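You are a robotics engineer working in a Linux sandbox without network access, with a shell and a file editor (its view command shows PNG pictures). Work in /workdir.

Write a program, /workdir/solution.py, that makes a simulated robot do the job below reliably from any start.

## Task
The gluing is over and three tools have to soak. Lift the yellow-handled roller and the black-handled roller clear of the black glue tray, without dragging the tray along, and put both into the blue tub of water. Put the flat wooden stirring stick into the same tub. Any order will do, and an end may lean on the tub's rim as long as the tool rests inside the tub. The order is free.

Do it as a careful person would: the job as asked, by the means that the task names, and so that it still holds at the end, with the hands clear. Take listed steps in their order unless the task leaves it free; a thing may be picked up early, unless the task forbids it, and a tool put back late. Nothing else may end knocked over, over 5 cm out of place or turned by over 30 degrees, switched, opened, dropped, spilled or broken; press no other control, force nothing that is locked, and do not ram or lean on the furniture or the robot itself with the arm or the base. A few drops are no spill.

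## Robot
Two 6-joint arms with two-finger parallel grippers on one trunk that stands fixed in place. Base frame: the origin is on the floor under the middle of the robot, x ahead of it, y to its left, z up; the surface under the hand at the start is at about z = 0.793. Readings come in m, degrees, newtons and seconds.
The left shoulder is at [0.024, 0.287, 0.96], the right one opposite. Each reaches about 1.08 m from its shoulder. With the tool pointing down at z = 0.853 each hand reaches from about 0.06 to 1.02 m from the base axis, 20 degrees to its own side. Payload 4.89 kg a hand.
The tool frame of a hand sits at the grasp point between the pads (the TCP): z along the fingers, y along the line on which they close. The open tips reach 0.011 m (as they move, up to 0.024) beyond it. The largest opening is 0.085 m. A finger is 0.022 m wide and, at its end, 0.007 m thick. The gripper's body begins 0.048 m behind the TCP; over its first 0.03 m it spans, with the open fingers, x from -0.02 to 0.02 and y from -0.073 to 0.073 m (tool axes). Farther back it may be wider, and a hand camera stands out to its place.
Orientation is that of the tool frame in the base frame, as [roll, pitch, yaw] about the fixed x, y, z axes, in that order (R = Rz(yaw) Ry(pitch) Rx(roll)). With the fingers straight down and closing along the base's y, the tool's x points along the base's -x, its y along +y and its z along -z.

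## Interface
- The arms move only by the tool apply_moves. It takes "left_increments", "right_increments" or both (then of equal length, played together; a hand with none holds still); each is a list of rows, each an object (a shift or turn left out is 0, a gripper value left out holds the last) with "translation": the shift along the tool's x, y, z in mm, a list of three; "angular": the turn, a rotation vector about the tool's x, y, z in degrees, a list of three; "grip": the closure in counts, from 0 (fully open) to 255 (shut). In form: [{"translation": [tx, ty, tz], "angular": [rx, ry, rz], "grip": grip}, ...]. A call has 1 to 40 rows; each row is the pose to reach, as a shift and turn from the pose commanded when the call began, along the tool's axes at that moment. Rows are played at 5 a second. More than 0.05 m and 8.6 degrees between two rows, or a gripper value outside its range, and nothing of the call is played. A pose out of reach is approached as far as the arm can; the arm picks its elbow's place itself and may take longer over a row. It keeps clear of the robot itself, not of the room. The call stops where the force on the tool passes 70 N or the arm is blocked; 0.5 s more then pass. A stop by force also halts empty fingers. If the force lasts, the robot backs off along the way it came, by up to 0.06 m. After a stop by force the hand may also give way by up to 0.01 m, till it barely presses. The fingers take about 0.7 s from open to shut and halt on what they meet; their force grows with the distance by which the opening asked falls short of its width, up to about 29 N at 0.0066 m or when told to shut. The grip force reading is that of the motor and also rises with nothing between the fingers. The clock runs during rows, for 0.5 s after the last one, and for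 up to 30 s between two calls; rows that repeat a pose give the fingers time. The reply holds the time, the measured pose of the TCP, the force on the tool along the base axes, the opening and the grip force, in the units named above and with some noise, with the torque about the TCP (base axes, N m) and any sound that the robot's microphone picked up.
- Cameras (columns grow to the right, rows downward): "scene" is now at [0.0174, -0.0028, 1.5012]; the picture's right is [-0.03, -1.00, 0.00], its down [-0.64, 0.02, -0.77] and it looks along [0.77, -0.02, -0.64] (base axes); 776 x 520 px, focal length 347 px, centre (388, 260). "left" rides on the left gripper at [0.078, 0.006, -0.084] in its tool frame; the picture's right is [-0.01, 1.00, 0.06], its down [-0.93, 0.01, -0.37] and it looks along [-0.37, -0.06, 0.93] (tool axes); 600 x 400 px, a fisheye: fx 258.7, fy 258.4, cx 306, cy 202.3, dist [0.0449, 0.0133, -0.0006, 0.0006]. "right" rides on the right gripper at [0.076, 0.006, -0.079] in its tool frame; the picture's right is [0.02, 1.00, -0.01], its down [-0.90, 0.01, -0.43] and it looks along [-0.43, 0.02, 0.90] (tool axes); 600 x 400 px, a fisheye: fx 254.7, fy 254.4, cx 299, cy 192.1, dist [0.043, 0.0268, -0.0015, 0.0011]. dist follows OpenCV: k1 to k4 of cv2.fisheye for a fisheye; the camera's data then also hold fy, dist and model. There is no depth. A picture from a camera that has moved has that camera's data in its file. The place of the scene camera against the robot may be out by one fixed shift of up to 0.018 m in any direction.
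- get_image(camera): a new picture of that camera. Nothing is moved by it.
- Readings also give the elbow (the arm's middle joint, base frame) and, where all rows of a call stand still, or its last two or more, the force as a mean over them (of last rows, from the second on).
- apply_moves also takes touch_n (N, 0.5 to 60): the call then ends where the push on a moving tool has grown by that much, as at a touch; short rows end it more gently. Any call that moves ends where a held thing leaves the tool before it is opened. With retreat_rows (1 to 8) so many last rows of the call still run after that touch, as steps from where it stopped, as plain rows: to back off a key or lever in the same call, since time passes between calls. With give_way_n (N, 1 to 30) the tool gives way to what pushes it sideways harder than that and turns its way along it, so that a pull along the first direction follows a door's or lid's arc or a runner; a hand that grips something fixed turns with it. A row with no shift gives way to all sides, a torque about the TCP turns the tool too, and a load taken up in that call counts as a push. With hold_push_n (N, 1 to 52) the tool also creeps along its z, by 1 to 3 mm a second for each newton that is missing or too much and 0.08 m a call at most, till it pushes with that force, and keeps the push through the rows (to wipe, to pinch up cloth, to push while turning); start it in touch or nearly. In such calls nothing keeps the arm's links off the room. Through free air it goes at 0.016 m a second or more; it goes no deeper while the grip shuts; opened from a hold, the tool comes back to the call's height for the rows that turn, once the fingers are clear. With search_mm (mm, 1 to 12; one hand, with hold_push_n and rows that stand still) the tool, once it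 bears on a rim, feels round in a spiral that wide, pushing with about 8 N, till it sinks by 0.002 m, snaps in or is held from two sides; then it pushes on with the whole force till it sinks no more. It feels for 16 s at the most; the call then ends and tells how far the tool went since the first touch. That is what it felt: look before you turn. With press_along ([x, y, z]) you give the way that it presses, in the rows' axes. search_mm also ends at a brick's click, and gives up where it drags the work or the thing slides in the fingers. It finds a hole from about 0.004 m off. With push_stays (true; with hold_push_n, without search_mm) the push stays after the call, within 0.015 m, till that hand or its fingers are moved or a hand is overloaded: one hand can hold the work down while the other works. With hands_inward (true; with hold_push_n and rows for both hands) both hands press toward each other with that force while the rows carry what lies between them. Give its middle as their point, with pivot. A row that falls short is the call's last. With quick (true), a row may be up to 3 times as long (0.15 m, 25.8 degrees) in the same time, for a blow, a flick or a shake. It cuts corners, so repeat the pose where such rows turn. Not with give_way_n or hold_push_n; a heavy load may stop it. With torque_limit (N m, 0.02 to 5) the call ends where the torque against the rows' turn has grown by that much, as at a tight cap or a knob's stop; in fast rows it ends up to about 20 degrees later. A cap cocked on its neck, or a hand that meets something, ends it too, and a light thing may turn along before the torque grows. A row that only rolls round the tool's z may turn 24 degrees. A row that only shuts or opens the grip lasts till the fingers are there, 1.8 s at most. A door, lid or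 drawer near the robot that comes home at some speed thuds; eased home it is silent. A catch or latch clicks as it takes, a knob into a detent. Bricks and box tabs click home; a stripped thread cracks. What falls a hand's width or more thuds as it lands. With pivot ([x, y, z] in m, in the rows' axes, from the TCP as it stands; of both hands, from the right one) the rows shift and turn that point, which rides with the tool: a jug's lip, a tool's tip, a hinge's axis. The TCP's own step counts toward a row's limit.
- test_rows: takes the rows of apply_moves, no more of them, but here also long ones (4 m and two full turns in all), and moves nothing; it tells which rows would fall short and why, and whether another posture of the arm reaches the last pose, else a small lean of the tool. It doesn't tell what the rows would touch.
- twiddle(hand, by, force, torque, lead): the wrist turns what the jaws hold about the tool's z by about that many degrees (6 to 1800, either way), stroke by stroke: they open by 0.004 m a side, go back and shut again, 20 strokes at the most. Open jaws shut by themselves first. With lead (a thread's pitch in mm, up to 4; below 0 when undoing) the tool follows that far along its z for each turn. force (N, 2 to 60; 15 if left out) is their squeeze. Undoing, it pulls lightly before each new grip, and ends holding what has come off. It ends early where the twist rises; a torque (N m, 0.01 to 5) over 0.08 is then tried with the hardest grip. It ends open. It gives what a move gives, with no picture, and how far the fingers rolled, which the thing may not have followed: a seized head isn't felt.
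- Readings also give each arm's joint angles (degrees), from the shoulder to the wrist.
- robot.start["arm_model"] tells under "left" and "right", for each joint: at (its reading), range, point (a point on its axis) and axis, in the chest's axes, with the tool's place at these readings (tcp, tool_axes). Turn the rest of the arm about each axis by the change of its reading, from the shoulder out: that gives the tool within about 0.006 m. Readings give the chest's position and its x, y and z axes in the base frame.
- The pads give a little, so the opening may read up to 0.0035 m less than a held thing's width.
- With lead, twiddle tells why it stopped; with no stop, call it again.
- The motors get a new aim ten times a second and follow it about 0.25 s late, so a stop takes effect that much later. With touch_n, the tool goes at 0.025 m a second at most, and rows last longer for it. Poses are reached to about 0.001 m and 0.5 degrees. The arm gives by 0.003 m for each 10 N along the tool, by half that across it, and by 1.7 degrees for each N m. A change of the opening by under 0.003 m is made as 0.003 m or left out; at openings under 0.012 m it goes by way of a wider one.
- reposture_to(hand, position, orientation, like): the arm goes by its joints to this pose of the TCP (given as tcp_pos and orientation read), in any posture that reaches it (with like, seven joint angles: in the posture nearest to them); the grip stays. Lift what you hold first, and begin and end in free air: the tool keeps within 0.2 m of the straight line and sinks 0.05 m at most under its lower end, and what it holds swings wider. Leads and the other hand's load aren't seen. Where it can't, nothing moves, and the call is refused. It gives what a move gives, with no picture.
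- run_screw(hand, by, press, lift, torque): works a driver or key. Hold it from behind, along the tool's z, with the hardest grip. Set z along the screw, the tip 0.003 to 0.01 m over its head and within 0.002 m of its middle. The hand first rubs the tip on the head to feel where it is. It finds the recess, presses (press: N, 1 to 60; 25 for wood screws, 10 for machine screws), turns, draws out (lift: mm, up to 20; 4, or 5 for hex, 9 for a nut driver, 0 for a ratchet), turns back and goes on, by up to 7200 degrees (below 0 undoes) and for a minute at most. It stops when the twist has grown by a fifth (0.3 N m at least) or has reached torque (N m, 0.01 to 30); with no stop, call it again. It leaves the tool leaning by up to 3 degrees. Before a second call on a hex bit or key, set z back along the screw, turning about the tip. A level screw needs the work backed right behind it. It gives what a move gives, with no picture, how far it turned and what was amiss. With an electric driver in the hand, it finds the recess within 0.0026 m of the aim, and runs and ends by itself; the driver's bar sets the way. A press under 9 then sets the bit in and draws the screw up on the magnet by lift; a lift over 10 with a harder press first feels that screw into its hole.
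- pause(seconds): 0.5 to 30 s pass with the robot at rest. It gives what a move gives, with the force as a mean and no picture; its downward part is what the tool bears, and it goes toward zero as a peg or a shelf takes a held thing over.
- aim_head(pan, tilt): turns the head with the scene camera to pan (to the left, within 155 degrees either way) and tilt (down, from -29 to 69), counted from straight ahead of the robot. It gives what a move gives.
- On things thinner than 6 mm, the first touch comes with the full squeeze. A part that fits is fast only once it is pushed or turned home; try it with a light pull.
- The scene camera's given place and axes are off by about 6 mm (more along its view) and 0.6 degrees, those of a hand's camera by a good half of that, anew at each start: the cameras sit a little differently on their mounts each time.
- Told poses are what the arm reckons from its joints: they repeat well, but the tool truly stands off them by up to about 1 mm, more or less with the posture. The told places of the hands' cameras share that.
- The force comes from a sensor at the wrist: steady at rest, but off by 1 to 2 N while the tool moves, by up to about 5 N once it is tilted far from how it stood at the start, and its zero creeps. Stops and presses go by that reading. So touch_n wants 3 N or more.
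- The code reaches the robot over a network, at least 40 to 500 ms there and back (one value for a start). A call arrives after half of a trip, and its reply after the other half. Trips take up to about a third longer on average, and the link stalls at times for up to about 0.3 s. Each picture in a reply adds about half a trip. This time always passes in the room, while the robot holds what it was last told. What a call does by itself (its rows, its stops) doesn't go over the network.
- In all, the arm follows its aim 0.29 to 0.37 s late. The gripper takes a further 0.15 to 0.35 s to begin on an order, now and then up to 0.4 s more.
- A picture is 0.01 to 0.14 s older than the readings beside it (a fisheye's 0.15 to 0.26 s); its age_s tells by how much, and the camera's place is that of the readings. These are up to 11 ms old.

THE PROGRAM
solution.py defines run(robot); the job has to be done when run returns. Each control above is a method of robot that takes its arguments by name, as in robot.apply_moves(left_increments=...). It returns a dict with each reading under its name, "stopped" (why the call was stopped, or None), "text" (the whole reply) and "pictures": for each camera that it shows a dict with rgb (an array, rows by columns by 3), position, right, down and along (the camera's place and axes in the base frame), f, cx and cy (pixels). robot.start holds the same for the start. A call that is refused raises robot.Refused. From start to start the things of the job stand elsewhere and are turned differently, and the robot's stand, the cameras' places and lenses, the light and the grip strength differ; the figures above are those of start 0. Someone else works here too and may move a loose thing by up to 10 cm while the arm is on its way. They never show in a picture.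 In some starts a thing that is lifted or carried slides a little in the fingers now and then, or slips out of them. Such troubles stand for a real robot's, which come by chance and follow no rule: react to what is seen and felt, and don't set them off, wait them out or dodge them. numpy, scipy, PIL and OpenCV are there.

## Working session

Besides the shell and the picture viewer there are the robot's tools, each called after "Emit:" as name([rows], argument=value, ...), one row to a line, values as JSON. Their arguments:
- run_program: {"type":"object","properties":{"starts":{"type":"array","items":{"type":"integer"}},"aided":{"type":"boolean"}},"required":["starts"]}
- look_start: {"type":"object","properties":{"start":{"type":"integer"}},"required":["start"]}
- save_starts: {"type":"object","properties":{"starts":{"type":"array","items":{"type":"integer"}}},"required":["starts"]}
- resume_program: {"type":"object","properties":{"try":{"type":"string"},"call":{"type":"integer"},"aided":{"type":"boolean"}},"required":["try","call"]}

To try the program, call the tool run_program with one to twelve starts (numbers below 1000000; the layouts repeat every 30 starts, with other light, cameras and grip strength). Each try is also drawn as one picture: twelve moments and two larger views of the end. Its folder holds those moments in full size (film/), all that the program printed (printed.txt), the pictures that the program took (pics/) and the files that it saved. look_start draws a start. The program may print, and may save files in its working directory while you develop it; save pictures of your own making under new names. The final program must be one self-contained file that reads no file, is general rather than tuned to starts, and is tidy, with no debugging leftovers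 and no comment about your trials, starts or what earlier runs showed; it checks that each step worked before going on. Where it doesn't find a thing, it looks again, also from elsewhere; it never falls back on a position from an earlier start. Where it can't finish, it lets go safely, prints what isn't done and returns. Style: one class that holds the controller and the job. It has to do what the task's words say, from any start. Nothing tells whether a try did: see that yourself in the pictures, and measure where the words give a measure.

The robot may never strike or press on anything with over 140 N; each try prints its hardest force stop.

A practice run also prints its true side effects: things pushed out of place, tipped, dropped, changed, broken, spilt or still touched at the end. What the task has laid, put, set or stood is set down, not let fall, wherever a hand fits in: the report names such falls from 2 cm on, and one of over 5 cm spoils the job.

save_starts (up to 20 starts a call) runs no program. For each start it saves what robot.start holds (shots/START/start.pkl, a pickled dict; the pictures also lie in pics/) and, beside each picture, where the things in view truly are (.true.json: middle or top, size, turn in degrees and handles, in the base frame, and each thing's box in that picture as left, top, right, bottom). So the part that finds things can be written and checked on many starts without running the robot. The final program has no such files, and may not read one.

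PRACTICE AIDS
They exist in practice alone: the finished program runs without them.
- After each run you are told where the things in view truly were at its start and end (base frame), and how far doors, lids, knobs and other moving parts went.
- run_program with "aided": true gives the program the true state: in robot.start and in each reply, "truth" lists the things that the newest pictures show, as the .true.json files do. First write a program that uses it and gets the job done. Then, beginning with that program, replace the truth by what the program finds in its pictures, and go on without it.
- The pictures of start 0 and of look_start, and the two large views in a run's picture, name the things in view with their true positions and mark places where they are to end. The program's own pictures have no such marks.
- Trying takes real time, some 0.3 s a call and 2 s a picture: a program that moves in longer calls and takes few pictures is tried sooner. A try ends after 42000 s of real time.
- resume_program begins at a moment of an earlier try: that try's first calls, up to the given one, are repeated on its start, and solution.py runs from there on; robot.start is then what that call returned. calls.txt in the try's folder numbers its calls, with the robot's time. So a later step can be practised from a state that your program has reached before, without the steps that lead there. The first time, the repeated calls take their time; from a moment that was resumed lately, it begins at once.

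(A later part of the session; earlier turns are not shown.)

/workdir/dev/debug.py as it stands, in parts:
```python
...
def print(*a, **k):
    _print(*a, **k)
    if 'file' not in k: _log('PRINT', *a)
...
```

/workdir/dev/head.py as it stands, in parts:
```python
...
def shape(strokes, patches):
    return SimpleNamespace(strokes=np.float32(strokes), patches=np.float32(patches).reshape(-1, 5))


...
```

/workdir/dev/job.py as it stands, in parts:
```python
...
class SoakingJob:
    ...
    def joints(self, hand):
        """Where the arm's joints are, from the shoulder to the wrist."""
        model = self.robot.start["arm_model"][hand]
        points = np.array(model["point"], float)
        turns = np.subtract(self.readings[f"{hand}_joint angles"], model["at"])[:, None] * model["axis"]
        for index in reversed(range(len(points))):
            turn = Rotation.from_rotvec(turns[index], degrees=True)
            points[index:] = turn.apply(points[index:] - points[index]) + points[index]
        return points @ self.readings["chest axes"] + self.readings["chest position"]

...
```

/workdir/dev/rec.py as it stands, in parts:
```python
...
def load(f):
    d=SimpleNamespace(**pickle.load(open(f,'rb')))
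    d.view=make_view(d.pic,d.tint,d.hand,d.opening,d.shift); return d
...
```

Emit:
run_program(starts=[20,21,22,23,24,25,26,27,28,29])

```text
start 20: the program ran to its end; ended at 326 s after 135 calls; force stops 0; side effects: none; picture: runs/030_start20/film.png
truly, at the start (base frame, m): yellow glue roller middle [0.828, 0.282, 0.851], turned -91.0 degrees; rinsing tub middle [0.586, 0.049, 0.838], turned -64.0 degrees; black glue roller middle [0.829, 0.376, 0.851], turned -91.0 degrees; stirring stick middle [0.506, -0.283, 0.8], turned -33.0 degrees; glue tray middle [0.927, 0.344, 0.821], turned -91.0 degrees; roller nap middle [0.948, 0.291, 0.847], turned to -1.5 degrees (shut 0.0, open 360.0); roller nap middle [0.95, 0.385, 0.847], turned to -1.6 degrees (shut 0.0, open 360.0); paper strip middle [0.889, 0.204, 0.799], its own corners [[0.724, 0.191, 0.799], [1.054, 0.192, 0.799], [1.054, 0.217, 0.799], [0.724, 0.216, 0.799]], 100% lying open; plain gift box middle [0.865, -0.22, 0.934], turned -98.0 degrees; paper strip middle [0.889, 0.17, 0.799], its own corners [[0.724, 0.155, 0.799], [1.054, 0.16, 0.799], [1.054, 0.185, 0.799], [0.724, 0.18, 0.799]], 100% lying open; paper strip middle [0.89, 0.132, 0.799], its own corners [[0.725, 0.119, 0.799], [1.055, 0.12, 0.799], [1.055, 0.145, 0.799], [0.725, 0.144, 0.799]], 100% lying open; orange squeegee middle [0.833, 0.01, 0.802], turned -30.0 degrees; stationery drawer middle [0.626, 0.035, 0.701], slid to 0.0 (shut 0.0, open 0.3); paper strip middle [0.89, 0.098, 0.799], its own corners [[0.725, 0.083, 0.799], [1.055, 0.088, 0.799], [1.055, 0.113, 0.799], [0.725, 0.108, 0.799]], 100% lying open
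truly, at the end (base frame, m): yellow glue roller middle [0.581, 0.0, 0.866], turned 14.0 degrees; rinsing tub middle [0.587, 0.049, 0.838], turned -64.0 degrees; black glue roller middle [0.567, 0.08, 0.87], turned -154.0 degrees; stirring stick middle [0.577, 0.052, 0.833], turned -21.0 degrees; paper scrap middle [0.474, 0.663, 0.802], its own corners [[0.484, 0.674, 0.802], [0.459, 0.668, 0.801], [0.463, 0.651, 0.802], [0.488, 0.657, 0.802]], 100% lying open; cardboard glue board middle [0.731, 0.681, 0.803], turned -89.0 degrees; spray bottle trigger middle [0.885, -0.677, 1.024], turned to -0.0 degrees (shut 0.0, open 20.0); order card middle [0.766, -0.556, 0.799], turned -86.0 degrees; order card middle [0.767, -0.691, 0.799], turned -93.0 degrees; tool drawer middle [0.621, 0.598, 0.701], slid to 0.0 (shut 0.0, open 0.3)
truly, parts that move: roller nap turns from 0 (shut) to 360 (open) degrees: -1.5 at the start, -1.5 to -1.5 on the way, -1.5 at the end; roller nap turns from 0 (shut) to 360 (open) degrees: -1.6 at the start, -1.8 to -1.6 on the way, -1.8 at the end; stationery drawer slides from 0 (shut) to 300 (open) mm: 0 at the start, 0 to 0 on the way, 0 at the end; tool drawer slides from 0 (shut) to 300 (open) mm: 0 at the start, 0 to 0 on the way, 0 at the end; spray bottle trigger turns from 0 (shut) to 20 (open) degrees: -0 at the start, -0 to -0 on the way, -0 at the end; ribbon drawer slides from 0 (shut) to 300 (open) mm: 0 at the start, 0 to 0 on the way, 0 at the end; top drawer unit drawer slides from 0 (shut) to 455 (open) mm: 0 at the start, 0 to 0 on the way, 0 at the end; roller nap turns from 0 (shut) to 360 (open) degrees: -1.5 at the start, -49.6 to -1.5 on the way, -1.5 at the end
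Setback: the stirring stick is not where it was seen.
All three tools are in the tub.

start 21: the program ran to its end; ended at 288 s after 119 calls; force stops 0; side effects: none; picture: runs/030_start21/film.png
truly, at the start (base frame, m): yellow glue roller middle [0.85, 0.181, 0.852], turned -87.0 degrees; rinsing tub middle [0.568, -0.074, 0.839], turned 80.0 degrees; black glue roller middle [0.845, 0.275, 0.852], turned -87.0 degrees; stirring stick middle [0.581, -0.341, 0.801], turned 117.0 degrees; orange squeegee middle [0.765, -0.065, 0.803], turned -108.0 degrees; plain gift box middle [0.924, -0.309, 0.935], turned -95.0 degrees
truly, at the end (base frame, m): yellow glue roller middle [0.536, -0.11, 0.867], turned -20.0 degrees; rinsing tub middle [0.568, -0.074, 0.839], turned 80.0 degrees; black glue roller middle [0.582, -0.039, 0.872], turned 169.0 degrees; stirring stick middle [0.561, -0.062, 0.833], turned 122.0 degrees; paper scrap middle [0.518, 0.588, 0.803], its own corners [[0.529, 0.599, 0.803], [0.504, 0.594, 0.802], [0.507, 0.578, 0.803], [0.533, 0.583, 0.803]], 100% lying open; spray bottle trigger middle [0.866, -0.769, 1.025], turned to -0.0 degrees (shut 0.0, open 20.0); rubber stamp middle [0.767, -0.523, 0.838], turned -92.0 degrees; order card middle [0.753, -0.643, 0.8], turned -89.0 degrees; cardboard glue board middle [0.776, 0.594, 0.804], turned -92.0 degrees
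truly, parts that move: spray bottle trigger turns from 0 (shut) to 20 (open) degrees: -0 at the start, -0 to -0 on the way, -0 at the end; ribbon drawer slides from 0 (shut) to 300 (open) mm: 0 at the start, 0 to 0 on the way, 0 at the end; stationery drawer slides from 0 (shut) to 300 (open) mm: 0 at the start, 0 to 0 on the way, 0 at the end; top drawer unit drawer slides from 0 (shut) to 455 (open) mm: 0 at the start, 0 to 0 on the way, 0 at the end; roller nap turns from 0 (shut) to 360 (open) degrees: -1.6 at the start, -1.6 to -1.6 on the way, -1.6 at the end; roller nap turns from 0 (shut) to 360 (open) degrees: -1.5 at the start, -1.5 to -1.5 on the way, -1.5 at the end; tool drawer slides from 0 (shut) to 300 (open) mm: 0 at the start, 0 to 0 on the way, 0 at the end; roller nap turns from 0 (shut) to 360 (open) degrees: -1.7 at the start, -1.7 to -1.7 on the way, -1.7 at the end
All three tools are in the tub.

start 22: the program ran to its end; ended at 286 s after 117 calls; force stops 0; side effects: none; picture: runs/030_start22/film.png
truly, at the start (base frame, m): yellow glue roller middle [0.756, 0.261, 0.85], turned -83.0 degrees; rinsing tub middle [0.527, 0.054, 0.837], turned -142.0 degrees; black glue roller middle [0.744, 0.354, 0.85], turned -83.0 degrees; stirring stick middle [0.534, -0.431, 0.799], turned -55.0 degrees; plain gift box middle [0.866, -0.236, 0.933], turned -85.0 degrees; orange squeegee middle [0.721, 0.0, 0.8], turned -81.0 degrees
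truly, at the end (base frame, m): yellow glue roller middle [0.575, 0.055, 0.866], turned 122.0 degrees; rinsing tub middle [0.527, 0.054, 0.837], turned -142.0 degrees; black glue roller middle [0.494, 0.037, 0.869], turned -52.0 degrees; stirring stick middle [0.527, 0.053, 0.832], turned -91.0 degrees; paper scrap middle [0.379, 0.619, 0.801], its own corners [[0.388, 0.631, 0.8], [0.364, 0.623, 0.8], [0.369, 0.607, 0.8], [0.393, 0.615, 0.801]], 100% lying open; cardboard glue board middle [0.634, 0.655, 0.802], turned -85.0 degrees; spray bottle trigger middle [0.885, -0.687, 1.023], turned to -0.0 degrees (shut 0.0, open 20.0); tool drawer middle [0.53, 0.565, 0.699], slid to 0.0 (shut 0.0, open 0.3); order card middle [0.758, -0.576, 0.797], turned -82.0 degrees; rubber stamp middle [0.758, -0.455, 0.836], turned -85.0 degrees; order card middle [0.768, -0.71, 0.797], turned -89.0 degrees
truly, parts that move: tool drawer slides from 0 (shut) to 300 (open) mm: 0 at the start, 0 to 0 on the way, 0 at the end; spray bottle trigger turns from 0 (shut) to 20 (open) degrees: -0 at the start, -0 to -0 on the way, -0 at the end; stationery drawer slides from 0 (shut) to 300 (open) mm: 0 at the start, 0 to 0 on the way, 0 at the end; ribbon drawer slides from 0 (shut) to 300 (open) mm: 0 at the start, 0 to 0 on the way, 0 at the end; top drawer unit drawer slides from 0 (shut) to 455 (open) mm: 0 at the start, 0 to 0 on the way, 0 at the end; roller nap turns from 0 (shut) to 360 (open) degrees: -1.5 at the start, -67 to -1.2 on the way, -67 at the end; roller nap turns from 0 (shut) to 360 (open) degrees: -1.6 at the start, -1.6 to -1.6 on the way, -1.6 at the end; roller nap turns from 0 (shut) to 360 (open) degrees: -1.5 at the start, -1.5 to -1.5 on the way, -1.5 at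 the end
All three tools are in the tub.

start 23: the program ran to its end; ended at 330 s after 147 calls; force stops 0; side effects: none; picture: runs/030_start23/film.png
truly, at the start (base frame, m): yellow glue roller middle [0.774, 0.236, 0.842], turned -88.0 degrees; rinsing tub middle [0.486, 0.091, 0.829], turned 78.0 degrees; black glue roller middle [0.771, 0.33, 0.842], turned -88.0 degrees; stirring stick middle [0.656, -0.115, 0.791], turned -76.0 degrees; glue tray middle [0.87, 0.302, 0.812], turned -88.0 degrees; roller nap middle [0.891, 0.344, 0.838], turned to -1.6 degrees (shut 0.0, open 360.0); cardboard glue board middle [0.666, 0.651, 0.794], turned -88.0 degrees; paper scrap middle [0.409, 0.627, 0.792], its own corners [[0.419, 0.638, 0.792], [0.394, 0.631, 0.792], [0.399, 0.615, 0.792], [0.424, 0.622, 0.792]], 100% lying open; roller nap middle [0.894, 0.251, 0.838], turned to -1.5 degrees (shut 0.0, open 360.0); tool drawer middle [0.558, 0.565, 0.691], slid to 0.0 (shut 0.0, open 0.3); paper strip middle [0.836, 0.179, 0.789], its own corners [[0.671, 0.161, 0.789], [1.001, 0.171, 0.789], [1.0, 0.196, 0.789], [0.671, 0.186, 0.789]], 100% lying open
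truly, at the end (base frame, m): yellow glue roller middle [0.446, 0.06, 0.857], turned -17.0 degrees; rinsing tub middle [0.486, 0.091, 0.829], turned 78.0 degrees; black glue roller middle [0.498, 0.125, 0.86], turned 168.0 degrees; stirring stick middle [0.486, 0.09, 0.824], turned -51.0 degrees; paper scrap middle [0.409, 0.627, 0.792], its own corners [[0.419, 0.638, 0.792], [0.394, 0.631, 0.792], [0.399, 0.615, 0.792], [0.424, 0.622, 0.792]], 100% lying open; cardboard glue board middle [0.666, 0.651, 0.794], turned -88.0 degrees; spray bottle trigger middle [0.854, -0.702, 1.014], turned to -0.0 degrees (shut 0.0, open 20.0); order card middle [0.732, -0.584, 0.789], turned -85.0 degrees; rubber stamp middle [0.738, -0.464, 0.828], turned -88.0 degrees; order card middle [0.737, -0.719, 0.789], turned -92.0 degrees; tool drawer middle [0.558, 0.565, 0.691], slid to 0.0 (shut 0.0, open 0.3)
truly, parts that move: roller nap turns from 0 (shut) to 360 (open) degrees: -1.6 at the start, -1.6 to -1.6 on the way, -1.6 at the end; roller nap turns from 0 (shut) to 360 (open) degrees: -1.5 at the start, -1.9 to -1.5 on the way, -1.9 at the end; tool drawer slides from 0 (shut) to 300 (open) mm: 0 at the start, 0 to 0 on the way, 0 at the end; spray bottle trigger turns from 0 (shut) to 20 (open) degrees: -0 at the start, -0 to -0 on the way, -0 at the end; stationery drawer slides from 0 (shut) to 300 (open) mm: 0 at the start, 0 to 0 on the way, 0 at the end; ribbon drawer slides from 0 (shut) to 300 (open) mm: 0 at the start, 0 to 0 on the way, 0 at the end; roller nap turns from 0 (shut) to 360 (open) degrees: -1.5 at the start, -11.8 to -1.5 on the way, -1.9 at the end; roller nap turns from 0 (shut) to 360 (open) degrees: -1.5 at the start, -1.5 to -1.5 on the way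, -1.5 at the end
Setback: something comes up with the yellow-handled roller.
All three tools are in the tub.

start 24: the program ran to its end; ended at 278 s after 118 calls; force stops 0; side effects: none; picture: runs/030_start24/film.png
truly, at the start (base frame, m): yellow glue roller middle [0.815, 0.166, 0.846], turned -93.0 degrees; rinsing tub middle [0.574, 0.139, 0.833], turned -177.0 degrees; black glue roller middle [0.82, 0.26, 0.846], turned -93.0 degrees; stirring stick middle [0.63, -0.348, 0.795], turned 86.0 degrees; orange squeegee middle [0.721, -0.097, 0.797], turned -41.0 degrees; plain gift box middle [0.878, -0.327, 0.929], turned -94.0 degrees; stationery drawer middle [0.611, -0.073, 0.696], slid to 0.0 (shut 0.0, open 0.3)
truly, at the end (base frame, m): yellow glue roller middle [0.614, 0.111, 0.862], turned 88.0 degrees; rinsing tub middle [0.574, 0.139, 0.833], turned -177.0 degrees; black glue roller middle [0.537, 0.143, 0.865], turned -87.0 degrees; stirring stick middle [0.566, 0.132, 0.826], turned 47.0 degrees; paper scrap middle [0.483, 0.56, 0.797], its own corners [[0.494, 0.571, 0.797], [0.469, 0.566, 0.796], [0.472, 0.549, 0.797], [0.497, 0.555, 0.797]], 100% lying open; rubber stamp middle [0.741, -0.549, 0.832], turned -92.0 degrees; spray bottle trigger middle [0.842, -0.794, 1.019], turned to -0.0 degrees (shut 0.0, open 20.0); order card middle [0.727, -0.669, 0.794], turned -89.0 degrees; cardboard glue board middle [0.741, 0.568, 0.798], turned -92.0 degrees; ribbon drawer middle [0.595, -0.585, 0.696], slid to 0.0 (shut 0.0, open 0.3); order card middle [0.723, -0.804, 0.794], turned -96.0 degrees
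truly, parts that move: stationery drawer slides from 0 (shut) to 300 (open) mm: 0 at the start, 0 to 0 on the way, 0 at the end; spray bottle trigger turns from 0 (shut) to 20 (open) degrees: -0 at the start, -0 to -0 on the way, -0 at the end; ribbon drawer slides from 0 (shut) to 300 (open) mm: 0 at the start, 0 to 0 on the way, 0 at the end; roller nap turns from 0 (shut) to 360 (open) degrees: -1.5 at the start, -1.5 to -1.5 on the way, -1.5 at the end; roller nap turns from 0 (shut) to 360 (open) degrees: -1.6 at the start, -1.6 to -1.5 on the way, -1.5 at the end; top drawer unit drawer slides from 0 (shut) to 455 (open) mm: 0 at the start, 0 to 0 on the way, 0 at the end; tool drawer slides from 0 (shut) to 300 (open) mm: 0 at the start, 0 to 0 on the way, 0 at the end; roller nap turns from 0 (shut) to 360 (open) degrees: -1.6 at the start, -65.1 to -1.1 on the way, -65.1 at the end
All three tools are in the tub.

start 25: the program ran to its end; ended at 357 s after 136 calls; force stops 0; side effects: none; picture: runs/030_start25/film.png
truly, at the start (base frame, m): yellow glue roller middle [0.81, 0.143, 0.853], turned -85.0 degrees; rinsing tub middle [0.46, -0.284, 0.84], turned 78.0 degrees; black glue roller middle [0.803, 0.237, 0.853], turned -85.0 degrees; stirring stick middle [0.55, -0.433, 0.802], turned -7.0 degrees; plain gift box middle [0.867, -0.366, 0.936], turned -92.0 degrees; rubber stamp middle [0.72, -0.609, 0.839], turned -62.0 degrees; order card middle [0.682, -0.675, 0.8], turned -91.0 degrees; ink pad middle [0.858, -0.587, 0.808], turned -94.0 degrees; spray bottle trigger middle [0.792, -0.805, 1.025], turned to -0.0 degrees (shut 0.0, open 20.0); glue tray middle [0.903, 0.214, 0.823], turned -85.0 degrees; orange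 squeegee middle [0.732, -0.1, 0.803], turned -90.0 degrees
truly, at the end (base frame, m): yellow glue roller middle [0.422, -0.323, 0.869], turned -23.0 degrees; rinsing tub middle [0.46, -0.284, 0.84], turned 78.0 degrees; black glue roller middle [0.474, -0.242, 0.873], turned 166.0 degrees; stirring stick middle [0.461, -0.284, 0.834], turned -51.0 degrees; paper scrap middle [0.485, 0.563, 0.803], its own corners [[0.496, 0.573, 0.803], [0.471, 0.569, 0.803], [0.474, 0.552, 0.803], [0.499, 0.556, 0.803]], 100% lying open; spray bottle trigger middle [0.792, -0.805, 1.025], turned to -0.0 degrees (shut 0.0, open 20.0); rubber stamp middle [0.72, -0.609, 0.839], turned -62.0 degrees; roller nap middle [0.459, -0.358, 0.843], turned to -100.3 degrees (shut 0.0, open 360.0); order card middle [0.682, -0.675, 0.8], turned -91.0 degrees; cardboard glue board middle [0.743, 0.561, 0.804], turned -94.0 degrees; order card middle [0.673, -0.81, 0.8], turned -98.0 degrees; ribbon drawer middle [0.554, -0.586, 0.702], slid to 0.0 (shut 0.0, open 0.3)
truly, parts that move: spray bottle trigger turns from 0 (shut) to 20 (open) degrees: -0 at the start, -0 to -0 on the way, -0 at the end; ribbon drawer slides from 0 (shut) to 300 (open) mm: 0 at the start, 0 to 0 on the way, 0 at the end; stationery drawer slides from 0 (shut) to 300 (open) mm: 0 at the start, 0 to 0 on the way, 0 at the end; roller nap turns from 0 (shut) to 360 (open) degrees: -1.6 at the start, -102.6 to -1 on the way, -100.3 at the end; tool drawer slides from 0 (shut) to 300 (open) mm: 0 at the start, 0 to 0 on the way, 0 at the end; roller nap turns from 0 (shut) to 360 (open) degrees: -1.5 at the start, -1.5 to -1.5 on the way, -1.5 at the end; roller nap turns from 0 (shut) to 360 (open) degrees: -1.6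 at the start, -1.6 to -1.3 on the way, -1.3 at the end; top drawer unit drawer slides from 0 (shut) to 455 (open) mm: 0 at the start, 0 to 0 on the way, 0 at the end
All three tools are in the tub.

start 26: the program ran to its end; ended at 524 s after 178 calls; force stops 0; side effects: none; picture: runs/030_start26/film.png
truly, at the start (base frame, m): yellow glue roller middle [0.836, 0.181, 0.858], turned -83.0 degrees; rinsing tub middle [0.57, -0.1, 0.845], turned 165.0 degrees; black glue roller middle [0.825, 0.274, 0.858], turned -83.0 degrees; stirring stick middle [0.577, -0.544, 0.807], turned 101.0 degrees; plain gift box middle [0.903, -0.309, 0.941], turned -90.0 degrees; rubber stamp middle [0.776, -0.527, 0.844], turned -90.0 degrees; orange squeegee middle [0.736, -0.069, 0.808], turned -97.0 degrees; steel spacing ruler middle [0.878, -0.145, 0.806], turned 0.0 degrees; order card middle [0.765, -0.647, 0.805], turned -87.0 degrees
truly, at the end (base frame, m): yellow glue roller middle [0.597, -0.112, 0.866], turned 75.0 degrees; rinsing tub middle [0.57, -0.1, 0.845], turned 165.0 degrees; black glue roller middle [0.536, -0.085, 0.877], turned -105.0 degrees; stirring stick middle [0.56, -0.104, 0.84], turned 121.0 degrees; paper scrap middle [0.487, 0.575, 0.809], its own corners [[0.498, 0.586, 0.808], [0.473, 0.581, 0.808], [0.476, 0.564, 0.808], [0.501, 0.57, 0.809]], 100% lying open; cardboard glue board middle [0.744, 0.59, 0.81], turned -90.0 degrees; rubber stamp middle [0.776, -0.527, 0.844], turned -90.0 degrees; order card middle [0.765, -0.647, 0.805], turned -87.0 degrees; spray bottle trigger middle [0.883, -0.769, 1.031], turned to -0.0 degrees (shut 0.0, open 20.0)
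truly, parts that move: spray bottle trigger turns from 0 (shut) to 20 (open) degrees: -0 at the start, -0 to -0 on the way, -0 at the end; ribbon drawer slides from 0 (shut) to 300 (open) mm: 0 at the start, 0 to 0 on the way, 0 at the end; stationery drawer slides from 0 (shut) to 300 (open) mm: 0 at the start, 0 to 0 on the way, 0 at the end; top drawer unit drawer slides from 0 (shut) to 455 (open) mm: 0 at the start, 0 to 0 on the way, 0 at the end; roller nap turns from 0 (shut) to 360 (open) degrees: -1.6 at the start, -1.6 to -1.6 on the way, -1.6 at the end; roller nap turns from 0 (shut) to 360 (open) degrees: -1.5 at the start, -1.5 to -1.5 on the way, -1.5 at the end; tool drawer slides from 0 (shut) to 300 (open) mm: 0 at the start, 0 to 0 on the way, 0 at the end; roller nap turns from 0 (shut) to 360 (open) degrees: -1.6 at the start, -1.6 to -1.6 on the way, -1.6 at the end
Setback: the stirring stick is not in the fingers.
Setback: the stirring stick is not where it was seen.
Setback: the stirring stick is not in the fingers.
All three tools are in the tub.

start 27: the program ran to its end; ended at 309 s after 119 calls; force stops 0; side effects: none; picture: runs/030_start27/film.png
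truly, at the start (base frame, m): yellow glue roller middle [0.825, 0.104, 0.851], turned -91.0 degrees; rinsing tub middle [0.524, -0.111, 0.838], turned -89.0 degrees; black glue roller middle [0.827, 0.198, 0.851], turned -91.0 degrees; stirring stick middle [0.466, -0.373, 0.8], turned -108.0 degrees; plain gift box middle [0.844, -0.393, 0.934], turned -96.0 degrees; rubber stamp middle [0.699, -0.59, 0.837], turned -96.0 degrees; orange squeegee middle [0.78, -0.141, 0.801], turned -46.0 degrees
truly, at the end (base frame, m): yellow glue roller middle [0.494, -0.151, 0.866], turned -6.0 degrees; rinsing tub middle [0.524, -0.111, 0.838], turned -89.0 degrees; black glue roller middle [0.53, -0.074, 0.87], turned -180.0 degrees; stirring stick middle [0.521, -0.11, 0.832], turned -128.0 degrees; paper scrap middle [0.518, 0.535, 0.801], its own corners [[0.529, 0.545, 0.801], [0.504, 0.542, 0.801], [0.506, 0.525, 0.801], [0.532, 0.529, 0.801]], 100% lying open; rubber stamp middle [0.699, -0.59, 0.837], turned -96.0 degrees; spray bottle trigger middle [0.782, -0.841, 1.023], turned to -0.0 degrees (shut 0.0, open 20.0); order card middle [0.677, -0.708, 0.798], turned -93.0 degrees; ribbon drawer middle [0.551, -0.615, 0.7], slid to 0.0 (shut 0.0, open 0.3); order card middle [0.663, -0.842, 0.798], turned -100.0 degrees; cardboard glue board middle [0.775, 0.525, 0.802], turned -96.0 degrees
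truly, parts that move: spray bottle trigger turns from 0 (shut) to 20 (open) degrees: -0 at the start, -0 to -0 on the way, -0 at the end; ribbon drawer slides from 0 (shut) to 300 (open) mm: 0 at the start, 0 to 0 on the way, 0 at the end; stationery drawer slides from 0 (shut) to 300 (open) mm: 0 at the start, 0 to 0 on the way, 0 at the end; top drawer unit drawer slides from 0 (shut) to 455 (open) mm: 0 at the start, 0 to 0 on the way, 0 at the end; roller nap turns from 0 (shut) to 360 (open) degrees: -1.6 at the start, -1.6 to -1.3 on the way, -1.3 at the end; roller nap turns from 0 (shut) to 360 (open) degrees: -1.5 at the start, -1.6 to -1.5 on the way, -1.6 at the end; tool drawer slides from 0 (shut) to 300 (open) mm: 0 at the start, 0 to 0 on the way, 0 at the end; roller nap turns from 0 (shut) to 360 (open) degrees: -1 at the start, -1 to -1 on the way, -1 at the end
All three tools are in the tub.

start 28: the program ran to its end; ended at 278 s after 119 calls; force stops 0; side effects: none; picture: runs/030_start28/film.png
truly, at the start (base frame, m): yellow glue roller middle [0.822, 0.177, 0.859], turned -92.0 degrees; rinsing tub middle [0.529, 0.12, 0.846], turned -68.0 degrees; black glue roller middle [0.826, 0.271, 0.859], turned -92.0 degrees; stirring stick middle [0.527, -0.475, 0.808], turned -33.0 degrees; plain gift box middle [0.832, -0.319, 0.942], turned -97.0 degrees; orange squeegee middle [0.75, -0.071, 0.809], turned -88.0 degrees
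truly, at the end (base frame, m): yellow glue roller middle [0.522, 0.071, 0.874], turned 10.0 degrees; rinsing tub middle [0.529, 0.12, 0.846], turned -68.0 degrees; black glue roller middle [0.517, 0.162, 0.879], turned -160.0 degrees; stirring stick middle [0.519, 0.128, 0.839], turned -24.0 degrees; paper scrap middle [0.485, 0.585, 0.809], its own corners [[0.496, 0.596, 0.809], [0.47, 0.591, 0.809], [0.474, 0.574, 0.809], [0.499, 0.579, 0.809]], 100% lying open; spray bottle trigger middle [0.831, -0.773, 1.031], turned to -0.0 degrees (shut 0.0, open 20.0); rubber stamp middle [0.732, -0.527, 0.845], turned -92.0 degrees; order card middle [0.718, -0.647, 0.806], turned -89.0 degrees; cardboard glue board middle [0.742, 0.59, 0.81], turned -92.0 degrees; order card middle [0.712, -0.782, 0.806], turned -96.0 degrees; ribbon drawer middle [0.586, -0.562, 0.708], slid to 0.0 (shut 0.0, open 0.3)
truly, parts that move: spray bottle trigger turns from 0 (shut) to 20 (open) degrees: -0 at the start, -0 to -0 on the way, -0 at the end; ribbon drawer slides from 0 (shut) to 300 (open) mm: 0 at the start, 0 to 0 on the way, 0 at the end; stationery drawer slides from 0 (shut) to 300 (open) mm: 0 at the start, 0 to 0 on the way, 0 at the end; roller nap turns from 0 (shut) to 360 (open) degrees: -1.5 at the start, -60.2 to -1.2 on the way, -60.2 at the end; top drawer unit drawer slides from 0 (shut) to 455 (open) mm: 0 at the start, 0 to 0 on the way, 0 at the end; tool drawer slides from 0 (shut) to 300 (open) mm: 0 at the start, 0 to 0 on the way, 0 at the end; roller nap turns from 0 (shut) to 360 (open) degrees: -1.6 at the start, -1.6 to -1.6 on the way, -1.6 at the end; roller nap turns from 0 (shut) to 360 (open) degrees: -1.5 at the start, -1.5 to -1.5 on the way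, -1.5 at the end
All three tools are in the tub.

start 29: the program ran to its end; ended at 277 s after 116 calls; force stops 0; side effects: none; picture: runs/030_start29/film.png
truly, at the start (base frame, m): yellow glue roller middle [0.753, 0.256, 0.848], turned -84.0 degrees; rinsing tub middle [0.484, 0.049, 0.835], turned -38.0 degrees; black glue roller middle [0.744, 0.35, 0.848], turned -84.0 degrees; stirring stick middle [0.463, -0.233, 0.797], turned -71.0 degrees; orange squeegee middle [0.706, 0.0, 0.799], turned -65.0 degrees; stationery drawer middle [0.571, 0.003, 0.698], slid to 0.0 (shut 0.0, open 0.3); steel spacing ruler middle [0.848, -0.06, 0.796], turned 5.0 degrees; plain gift box middle [0.923, -0.222, 0.931], turned -86.0 degrees
truly, at the end (base frame, m): yellow glue roller middle [0.498, 0.003, 0.863], turned 45.0 degrees; rinsing tub middle [0.484, 0.049, 0.835], turned -38.0 degrees; black glue roller middle [0.46, 0.078, 0.867], turned -128.0 degrees; stirring stick middle [0.481, 0.048, 0.83], turned -76.0 degrees; paper scrap middle [0.363, 0.614, 0.799], its own corners [[0.372, 0.626, 0.799], [0.348, 0.618, 0.798], [0.354, 0.602, 0.799], [0.378, 0.61, 0.799]], 100% lying open; cardboard glue board middle [0.618, 0.655, 0.8], turned -84.0 degrees; spray bottle trigger middle [0.893, -0.683, 1.021], turned to -0.0 degrees (shut 0.0, open 20.0); tool drawer middle [0.516, 0.562, 0.698], slid to 0.0 (shut 0.0, open 0.3); order card middle [0.763, -0.574, 0.796], turned -81.0 degrees; rubber stamp middle [0.762, -0.453, 0.834], turned -84.0 degrees
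truly, parts that move: stationery drawer slides from 0 (shut) to 300 (open) mm: 0 at the start, 0 to 0 on the way, 0 at the end; tool drawer slides from 0 (shut) to 300 (open) mm: 0 at the start, 0 to 0 on the way, 0 at the end; spray bottle trigger turns from 0 (shut) to 20 (open) degrees: -0 at the start, -0 to -0 on the way, -0 at the end; ribbon drawer slides from 0 (shut) to 300 (open) mm: 0 at the start, 0 to 0 on the way, 0 at the end; roller nap turns from 0 (shut) to 360 (open) degrees: -1.6 at the start, -2.1 to -1.6 on the way, -2.1 at the end; roller nap turns from 0 (shut) to 360 (open) degrees: -1.5 at the start, -1.5 to -1.5 on the way, -1.5 at the end; roller nap turns from 0 (shut) to 360 (open) degrees: -1.4 at the start, -1.4 to -1.4 on the way, -1.4 at the end; roller nap turns from 0 (shut) to 360 (open) degrees: -1.4 at the start, -11.7 to -1.4 on the way, -11.7 at the end
All three tools are in the tub.
```

```bash
cd /workdir; cat dev/t24.py; ls runs/030_start23/pics | tail -8; ls runs/030_start23/film; grep -n pause runs/030_start23/calls.txt | cut -c1-250; sed -n 95,112p runs/030_start23/calls.txt | cut -c1-220
```

```text
from rec import *
ims=[]
run=sys.argv[1]
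for k in map(int,sys.argv[2].split(',')):
  for s in sys.argv[3:]:
    d=load(list(tagged(f'{run}_start{s}','inspect_tub'))[k])
    v=d.view; px=np.column_stack(project(v,placed(true_pose(d.truth,'tub'),rectangle(TUB_HALF)))); m=20 if k>0 else 55; lo=np.maximum(px.min(0)-m,0).astype(int); hi=(px.max(0)+m).astype(int)
    im=v.rgb[lo[1]:hi[1],lo[0]:hi[0],::-1].astype(np.uint8).copy(); cv2.putText(im,s,(3,18),0,.7,(0,0,255),2); ims.append(im)
sheet(ims,4,(380,320))
160_scene.json
160_scene.png
163_left.json
163_left.png
164_scene.json
164_scene.png
175_left.json
175_left.png
00_0s.png
01_16s.png
02_42s.png
03_66s.png
04_92s.png
05_109s.png
06_124s.png
07_157s.png
08_185s.png
09_231s.png
10_277s.png
11_330s.png
28:28 63.9 s pause
71:71 165.2 s pause
75:75 175.8 s pause
103:103 230.7 s pause
107:107 241.1 s pause
126:126 278.8 s pause
130:130 289.2 s pause
95 218.6 s apply_moves
96 218.7 s get_image
97 220.2 s apply_moves
98 220.3 s get_image
99 222.6 s apply_moves
100 227.4 s apply_moves
101 227.4 s get_image
102 229.2 s apply_moves
103 230.7 s pause
104 235.2 s apply_moves
105 237.1 s apply_moves
106 239.5 s apply_moves
107 241.1 s pause
108 244.0 s apply_moves
109 245.6 s apply_moves
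110 247.7 s apply_moves
111 250.0 s apply_moves
112 251.7 s apply_moves
```

```bash
cd /workdir; cat > dev/t61.py <<'E'
import sys,glob,cv2,numpy as np
run=sys.argv[1]; ims=[]
for s in sys.argv[2:]:
    f=sorted(glob.glob(f'runs/{run}_start{s}/pics/*.png'))[-1]
    im=cv2.imread(f)[20:380,80:520].copy(); cv2.putText(im,s,(3,22),0,.8,(0,0,255),2); ims.append(im)
while len(ims)%4: ims.append(ims[0]*0)
cv2.imwrite('dev/m1.png',np.vstack([np.hstack(ims[i:i+4]) for i in range(0,len(ims),4)]))
E
python3 dev/t61.py 030 20 21 22 23 24 25 26 27 28 29; ls runs/030_start23/pics/*.png | xargs -n1 basename | tr '\n' ' '
```

```text
000_left.png 000_right.png 000_scene.png 003_left.png 006_left.png 010_right.png 012_right.png 015_scene.png 018_left.png 019_scene.png 023_right.png 027_right.png 030_right.png 034_right.png 050_right.png 051_scene.png 055_right.png 056_scene.png 062_right.png 063_scene.png 077_left.png 080_left.png 083_left.png 085_left.png 089_left.png 097_left.png 098_scene.png 101_left.png 102_scene.png 113_left.png 116_left.png 120_left.png 122_left.png 125_left.png 140_left.png 143_left.png 146_left.png 148_left.png 151_left.png 159_left.png 160_scene.png 163_left.png 164_scene.png 175_left.png 
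```

View /workdir/dev/m1.png

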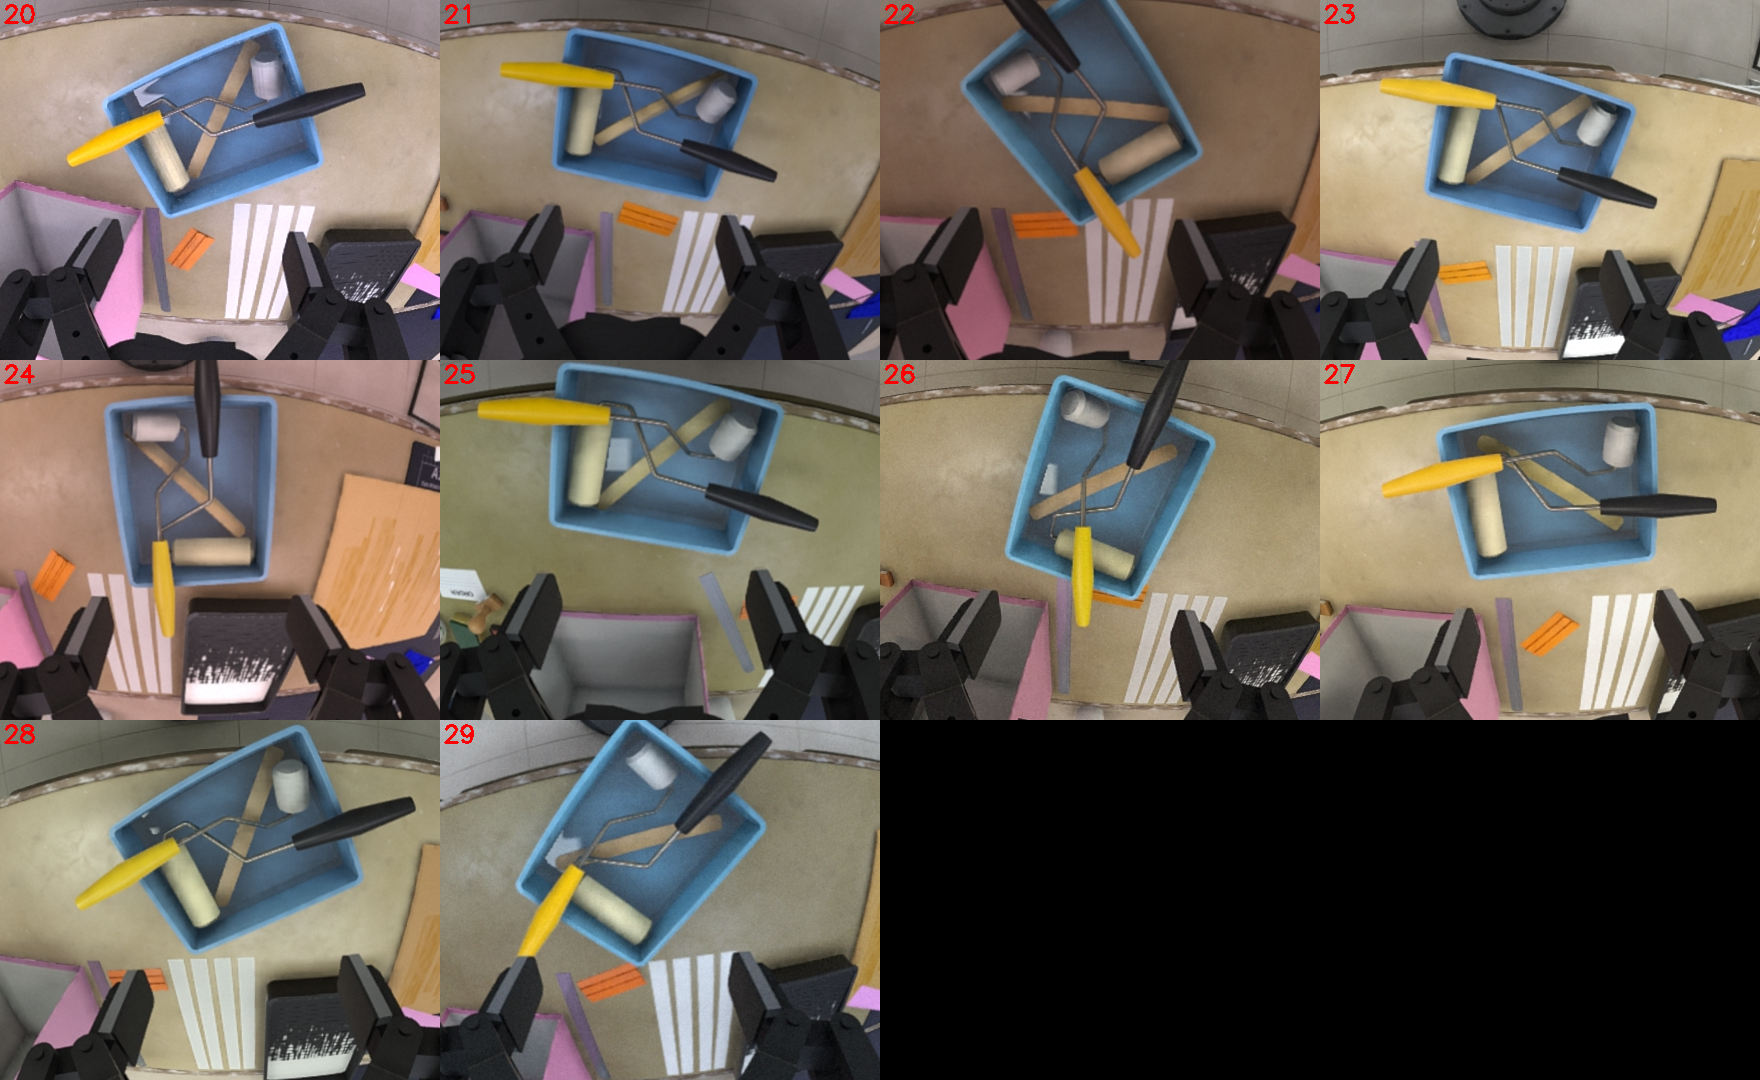

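View /workdir/runs/030_start23/film.png

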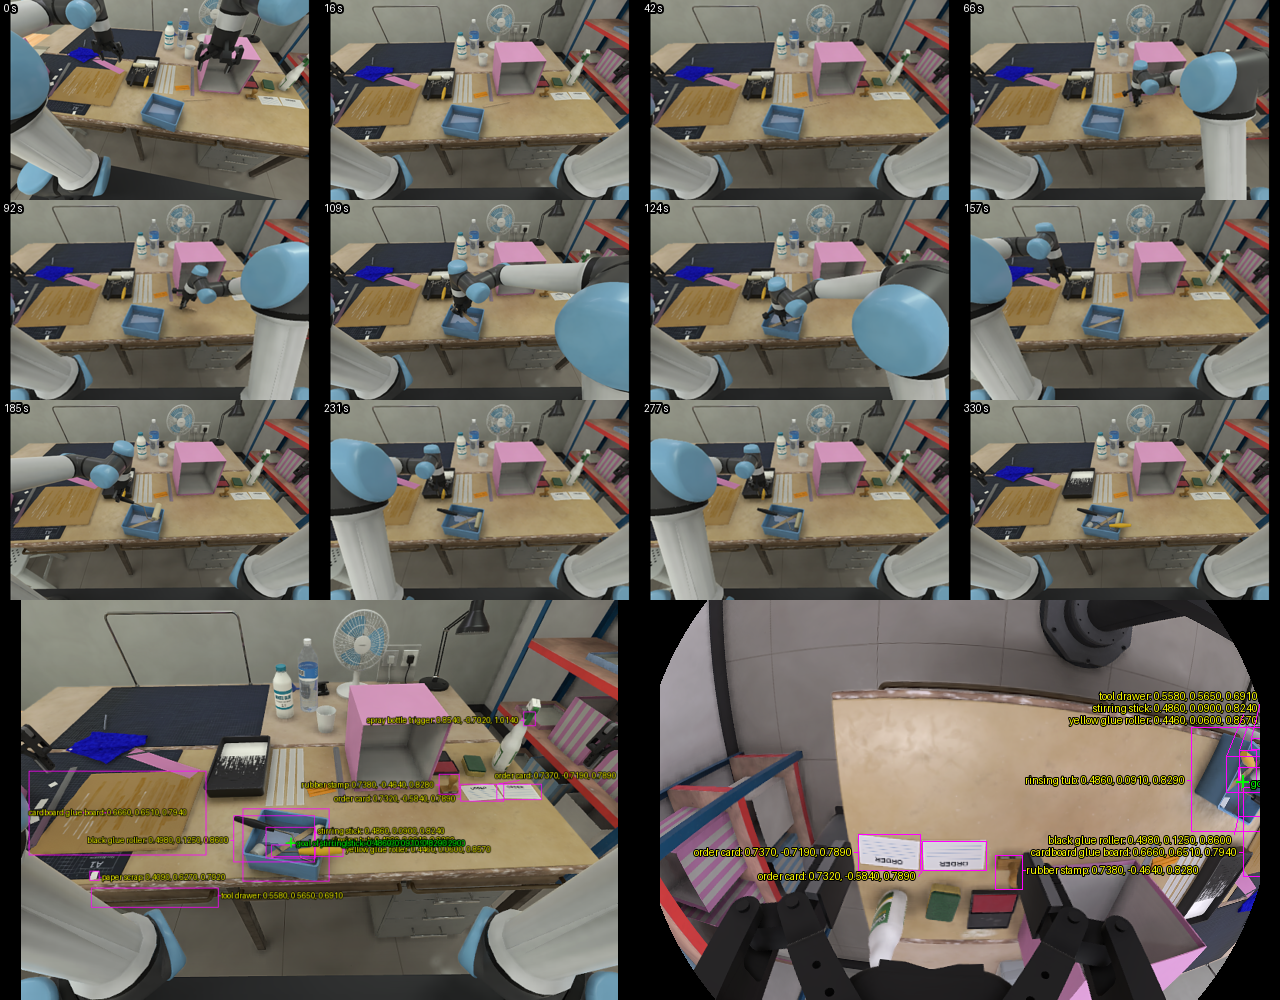

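```bash
cd /workdir; cat > dev/t62.py <<'E'
import re,glob,numpy as np
D={0:[],1:[]}; idle=[]
for f in sorted(glob.glob('runs/02[4-9]_start*/log.txt')):
    P=[(int(m.group(1)),float(m.group(2)),float(m.group(3))) for m in re.finditer(r"^(\d+) pause \{'left_mean force': (\S+), 'right_mean force': (\S+)\}",open(f).read(),re.M)]
    k=0
    for a,b in zip(P,P[1:]):
        if b[0]-a[0]<=5: D[min(k,1)].append(a[1]-b[1]); idle.append(a[2]-b[2]); k+=1
for k in D: print(k,len(D[k]),np.mean(D[k]).round(2),np.std(D[k]).round(2),np.sort(D[k]).round(2)[[0,1,-4,-3,-2,-1]])
print('idle',np.std(idle).round(2),np.abs(idle).max())
E
python3 dev/t62.py
cat > dev/t63.py <<'E'
import sys,glob,cv2,json,numpy as np
yel={20:(.828,.282,.851),21:(.85,.181,.852),22:(.756,.261,.85),23:(.774,.236,.842),24:(.815,.166,.846),25:(.81,.143,.853),26:(.836,.181,.858),27:(.825,.104,.851),28:(.822,.177,.859),29:(.753,.256,.848)}
ims=[]
for s,p in yel.items():
    fs=sorted(glob.glob(f'runs/030_start{s}/film/*.png')); a,b=cv2.imread(fs[1]),cv2.imread(fs[-1])
    c=json.load(open(sorted(glob.glob(f'runs/030_start{s}/pics/*scene.json'))[1]))
    d=np.array(p)+[.09,.06,-.03]-c['position']; k=a.shape[1]/776
    u=int(k*(c['cx']+c['f']*d@c['right']/(d@c['along']))); v=int(k*(c['cy']+c['f']*d@c['down']/(d@c['along']))); r=int(55*k)
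    A,B=(cv2.resize(x[v-r:v+r,u-r:u+r],(180,180),interpolation=cv2.INTER_CUBIC) for x in (a,b))
    im=np.vstack([A,B,cv2.absdiff(A,B)]); cv2.putText(im,str(s),(3,22),0,.8,(0,0,255),2); ims.append(im)
cv2.imwrite('dev/m1.png',np.hstack(ims))
E
python3 dev/t63.py
```

```text
0 19 1.23 0.44 [0.58 0.66 1.59 1.8  1.83 2.14]
1 19 1.26 0.4 [0.45 0.82 1.69 1.69 1.72 1.95]
idle 0.05 0.13
```

View /workdir/dev/m1.png

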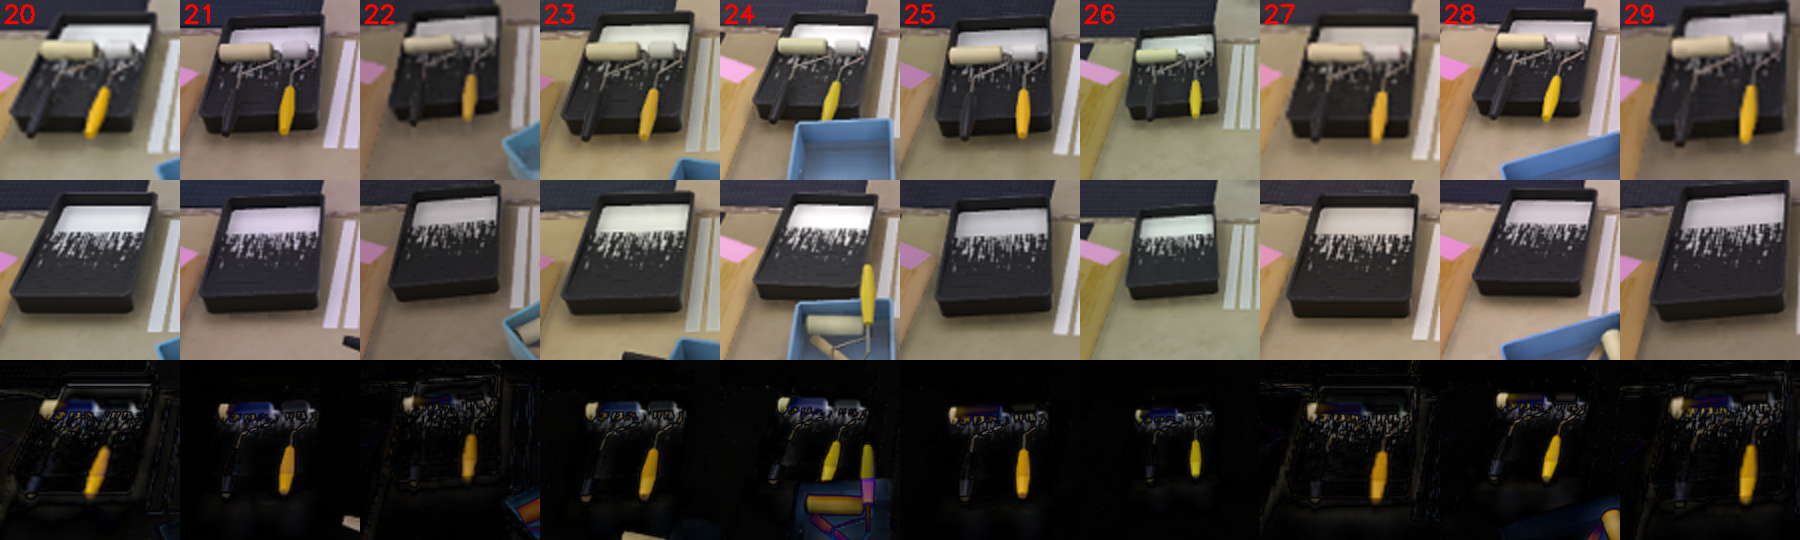

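```bash
cd /workdir; python3 - <<'E'
import glob,cv2,numpy as np,os
rows=[]
for s,n in ((20,4),(26,8)):
    fs=sorted(glob.glob(f'runs/030_start{s}/film/*.png'))[1:1+n]; ims=[]
    for f in fs:
        im=cv2.imread(f); h,w=im.shape[:2]; im=cv2.resize(im[int(.25*h):int(.75*h),int(.4*w):int(.92*w)],(440,290)); cv2.putText(im,f'{s} '+os.path.basename(f)[:-4],(3,22),0,.7,(0,0,255),2); ims.append(im)
    rows+=[np.hstack(ims[i:i+4]) for i in range(0,n,4)]
cv2.imwrite('dev/m1.png',np.vstack(rows))
E
awk '{printf "%s:%s:%s ", $1,$2,substr($4,1,3)}' runs/030_start26/calls.txt | cut -c200-1900; echo; cmp solution.py runs/030_start26/solution.py && echo same
```

```text
es 19:57.3:app 20:57.8:get 21:60.1:app 22:60.7:get 23:64.1:app 24:69.4:app 25:70.0:get 26:72.3:app 27:74.4:pau 28:77.3:app 29:79.5:app 30:87.5:app 31:91.7:app 32:94.3:app 33:97.2:app 34:99.8:app 35:104.3:app 36:104.8:get 37:113.2:app 38:114.0:get 39:115.6:tes 40:120.6:app 41:121.2:get 42:123.4:app 43:124.0:get 44:127.2:app 45:132.4:app 46:132.8:get 47:135.8:app 48:138.5:app 49:140.7:app 50:145.2:app 51:145.7:get 52:154.0:app 53:154.5:get 54:156.1:tes 55:161.0:app 56:161.6:get 57:163.8:app 58:164.5:get 59:167.9:app 60:173.2:app 61:173.8:get 62:176.3:app 63:178.2:pau 64:181.4:app 65:183.8:app 66:191.7:app 67:199.3:app 68:201.9:app 69:204.7:app 70:207.2:app 71:211.8:app 72:212.3:get 73:220.8:app 74:221.3:get 75:223.0:tes 76:227.9:app 77:228.5:get 78:230.7:app 79:231.3:get 80:234.4:app 81:239.5:app 82:240.2:get 83:242.7:app 84:244.7:pau 85:247.8:app 86:250.2:app 87:258.2:app 88:266.1:app 89:273.6:app 90:282.0:app 91:283.9:app 92:284.5:get 93:285.6:get 94:287.2:tes 95:294.0:app 96:294.5:get 97:295.5:get 98:297.0:tes 99:298.9:app 100:303.2:app 101:306.1:app 102:308.1:app 103:310.7:app 104:313.6:app 105:316.0:app 106:319.9:app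 107:320.4:get 108:329.1:app 109:333.4:app 110:334.0:get 111:336.5:tes 112:339.9:app 113:340.5:get 114:342.8:app 115:343.4:get 116:346.5:app 117:352.0:app 118:352.4:get 119:354.8:app 120:356.8:pau 121:361.8:app 122:364.1:app 123:367.0:app 124:369.1:pau 125:369.6:get 126:370.8:get 127:372.8:tes 128:379.3:app 129:379.8:get 130:381.1:get 131:383.3:tes 132:385.0:app 133:389.7:app 134:393.2:app 135:395.4:app 136:398.1:app 137:400.6:app 138:402.7:app 139:407.7:app 140:412.6:app 141:413.2:get 142:421.9:app 143:426.5:app 144:427.0:get 145:429.1:tes 146:432.1:app 147

same
```

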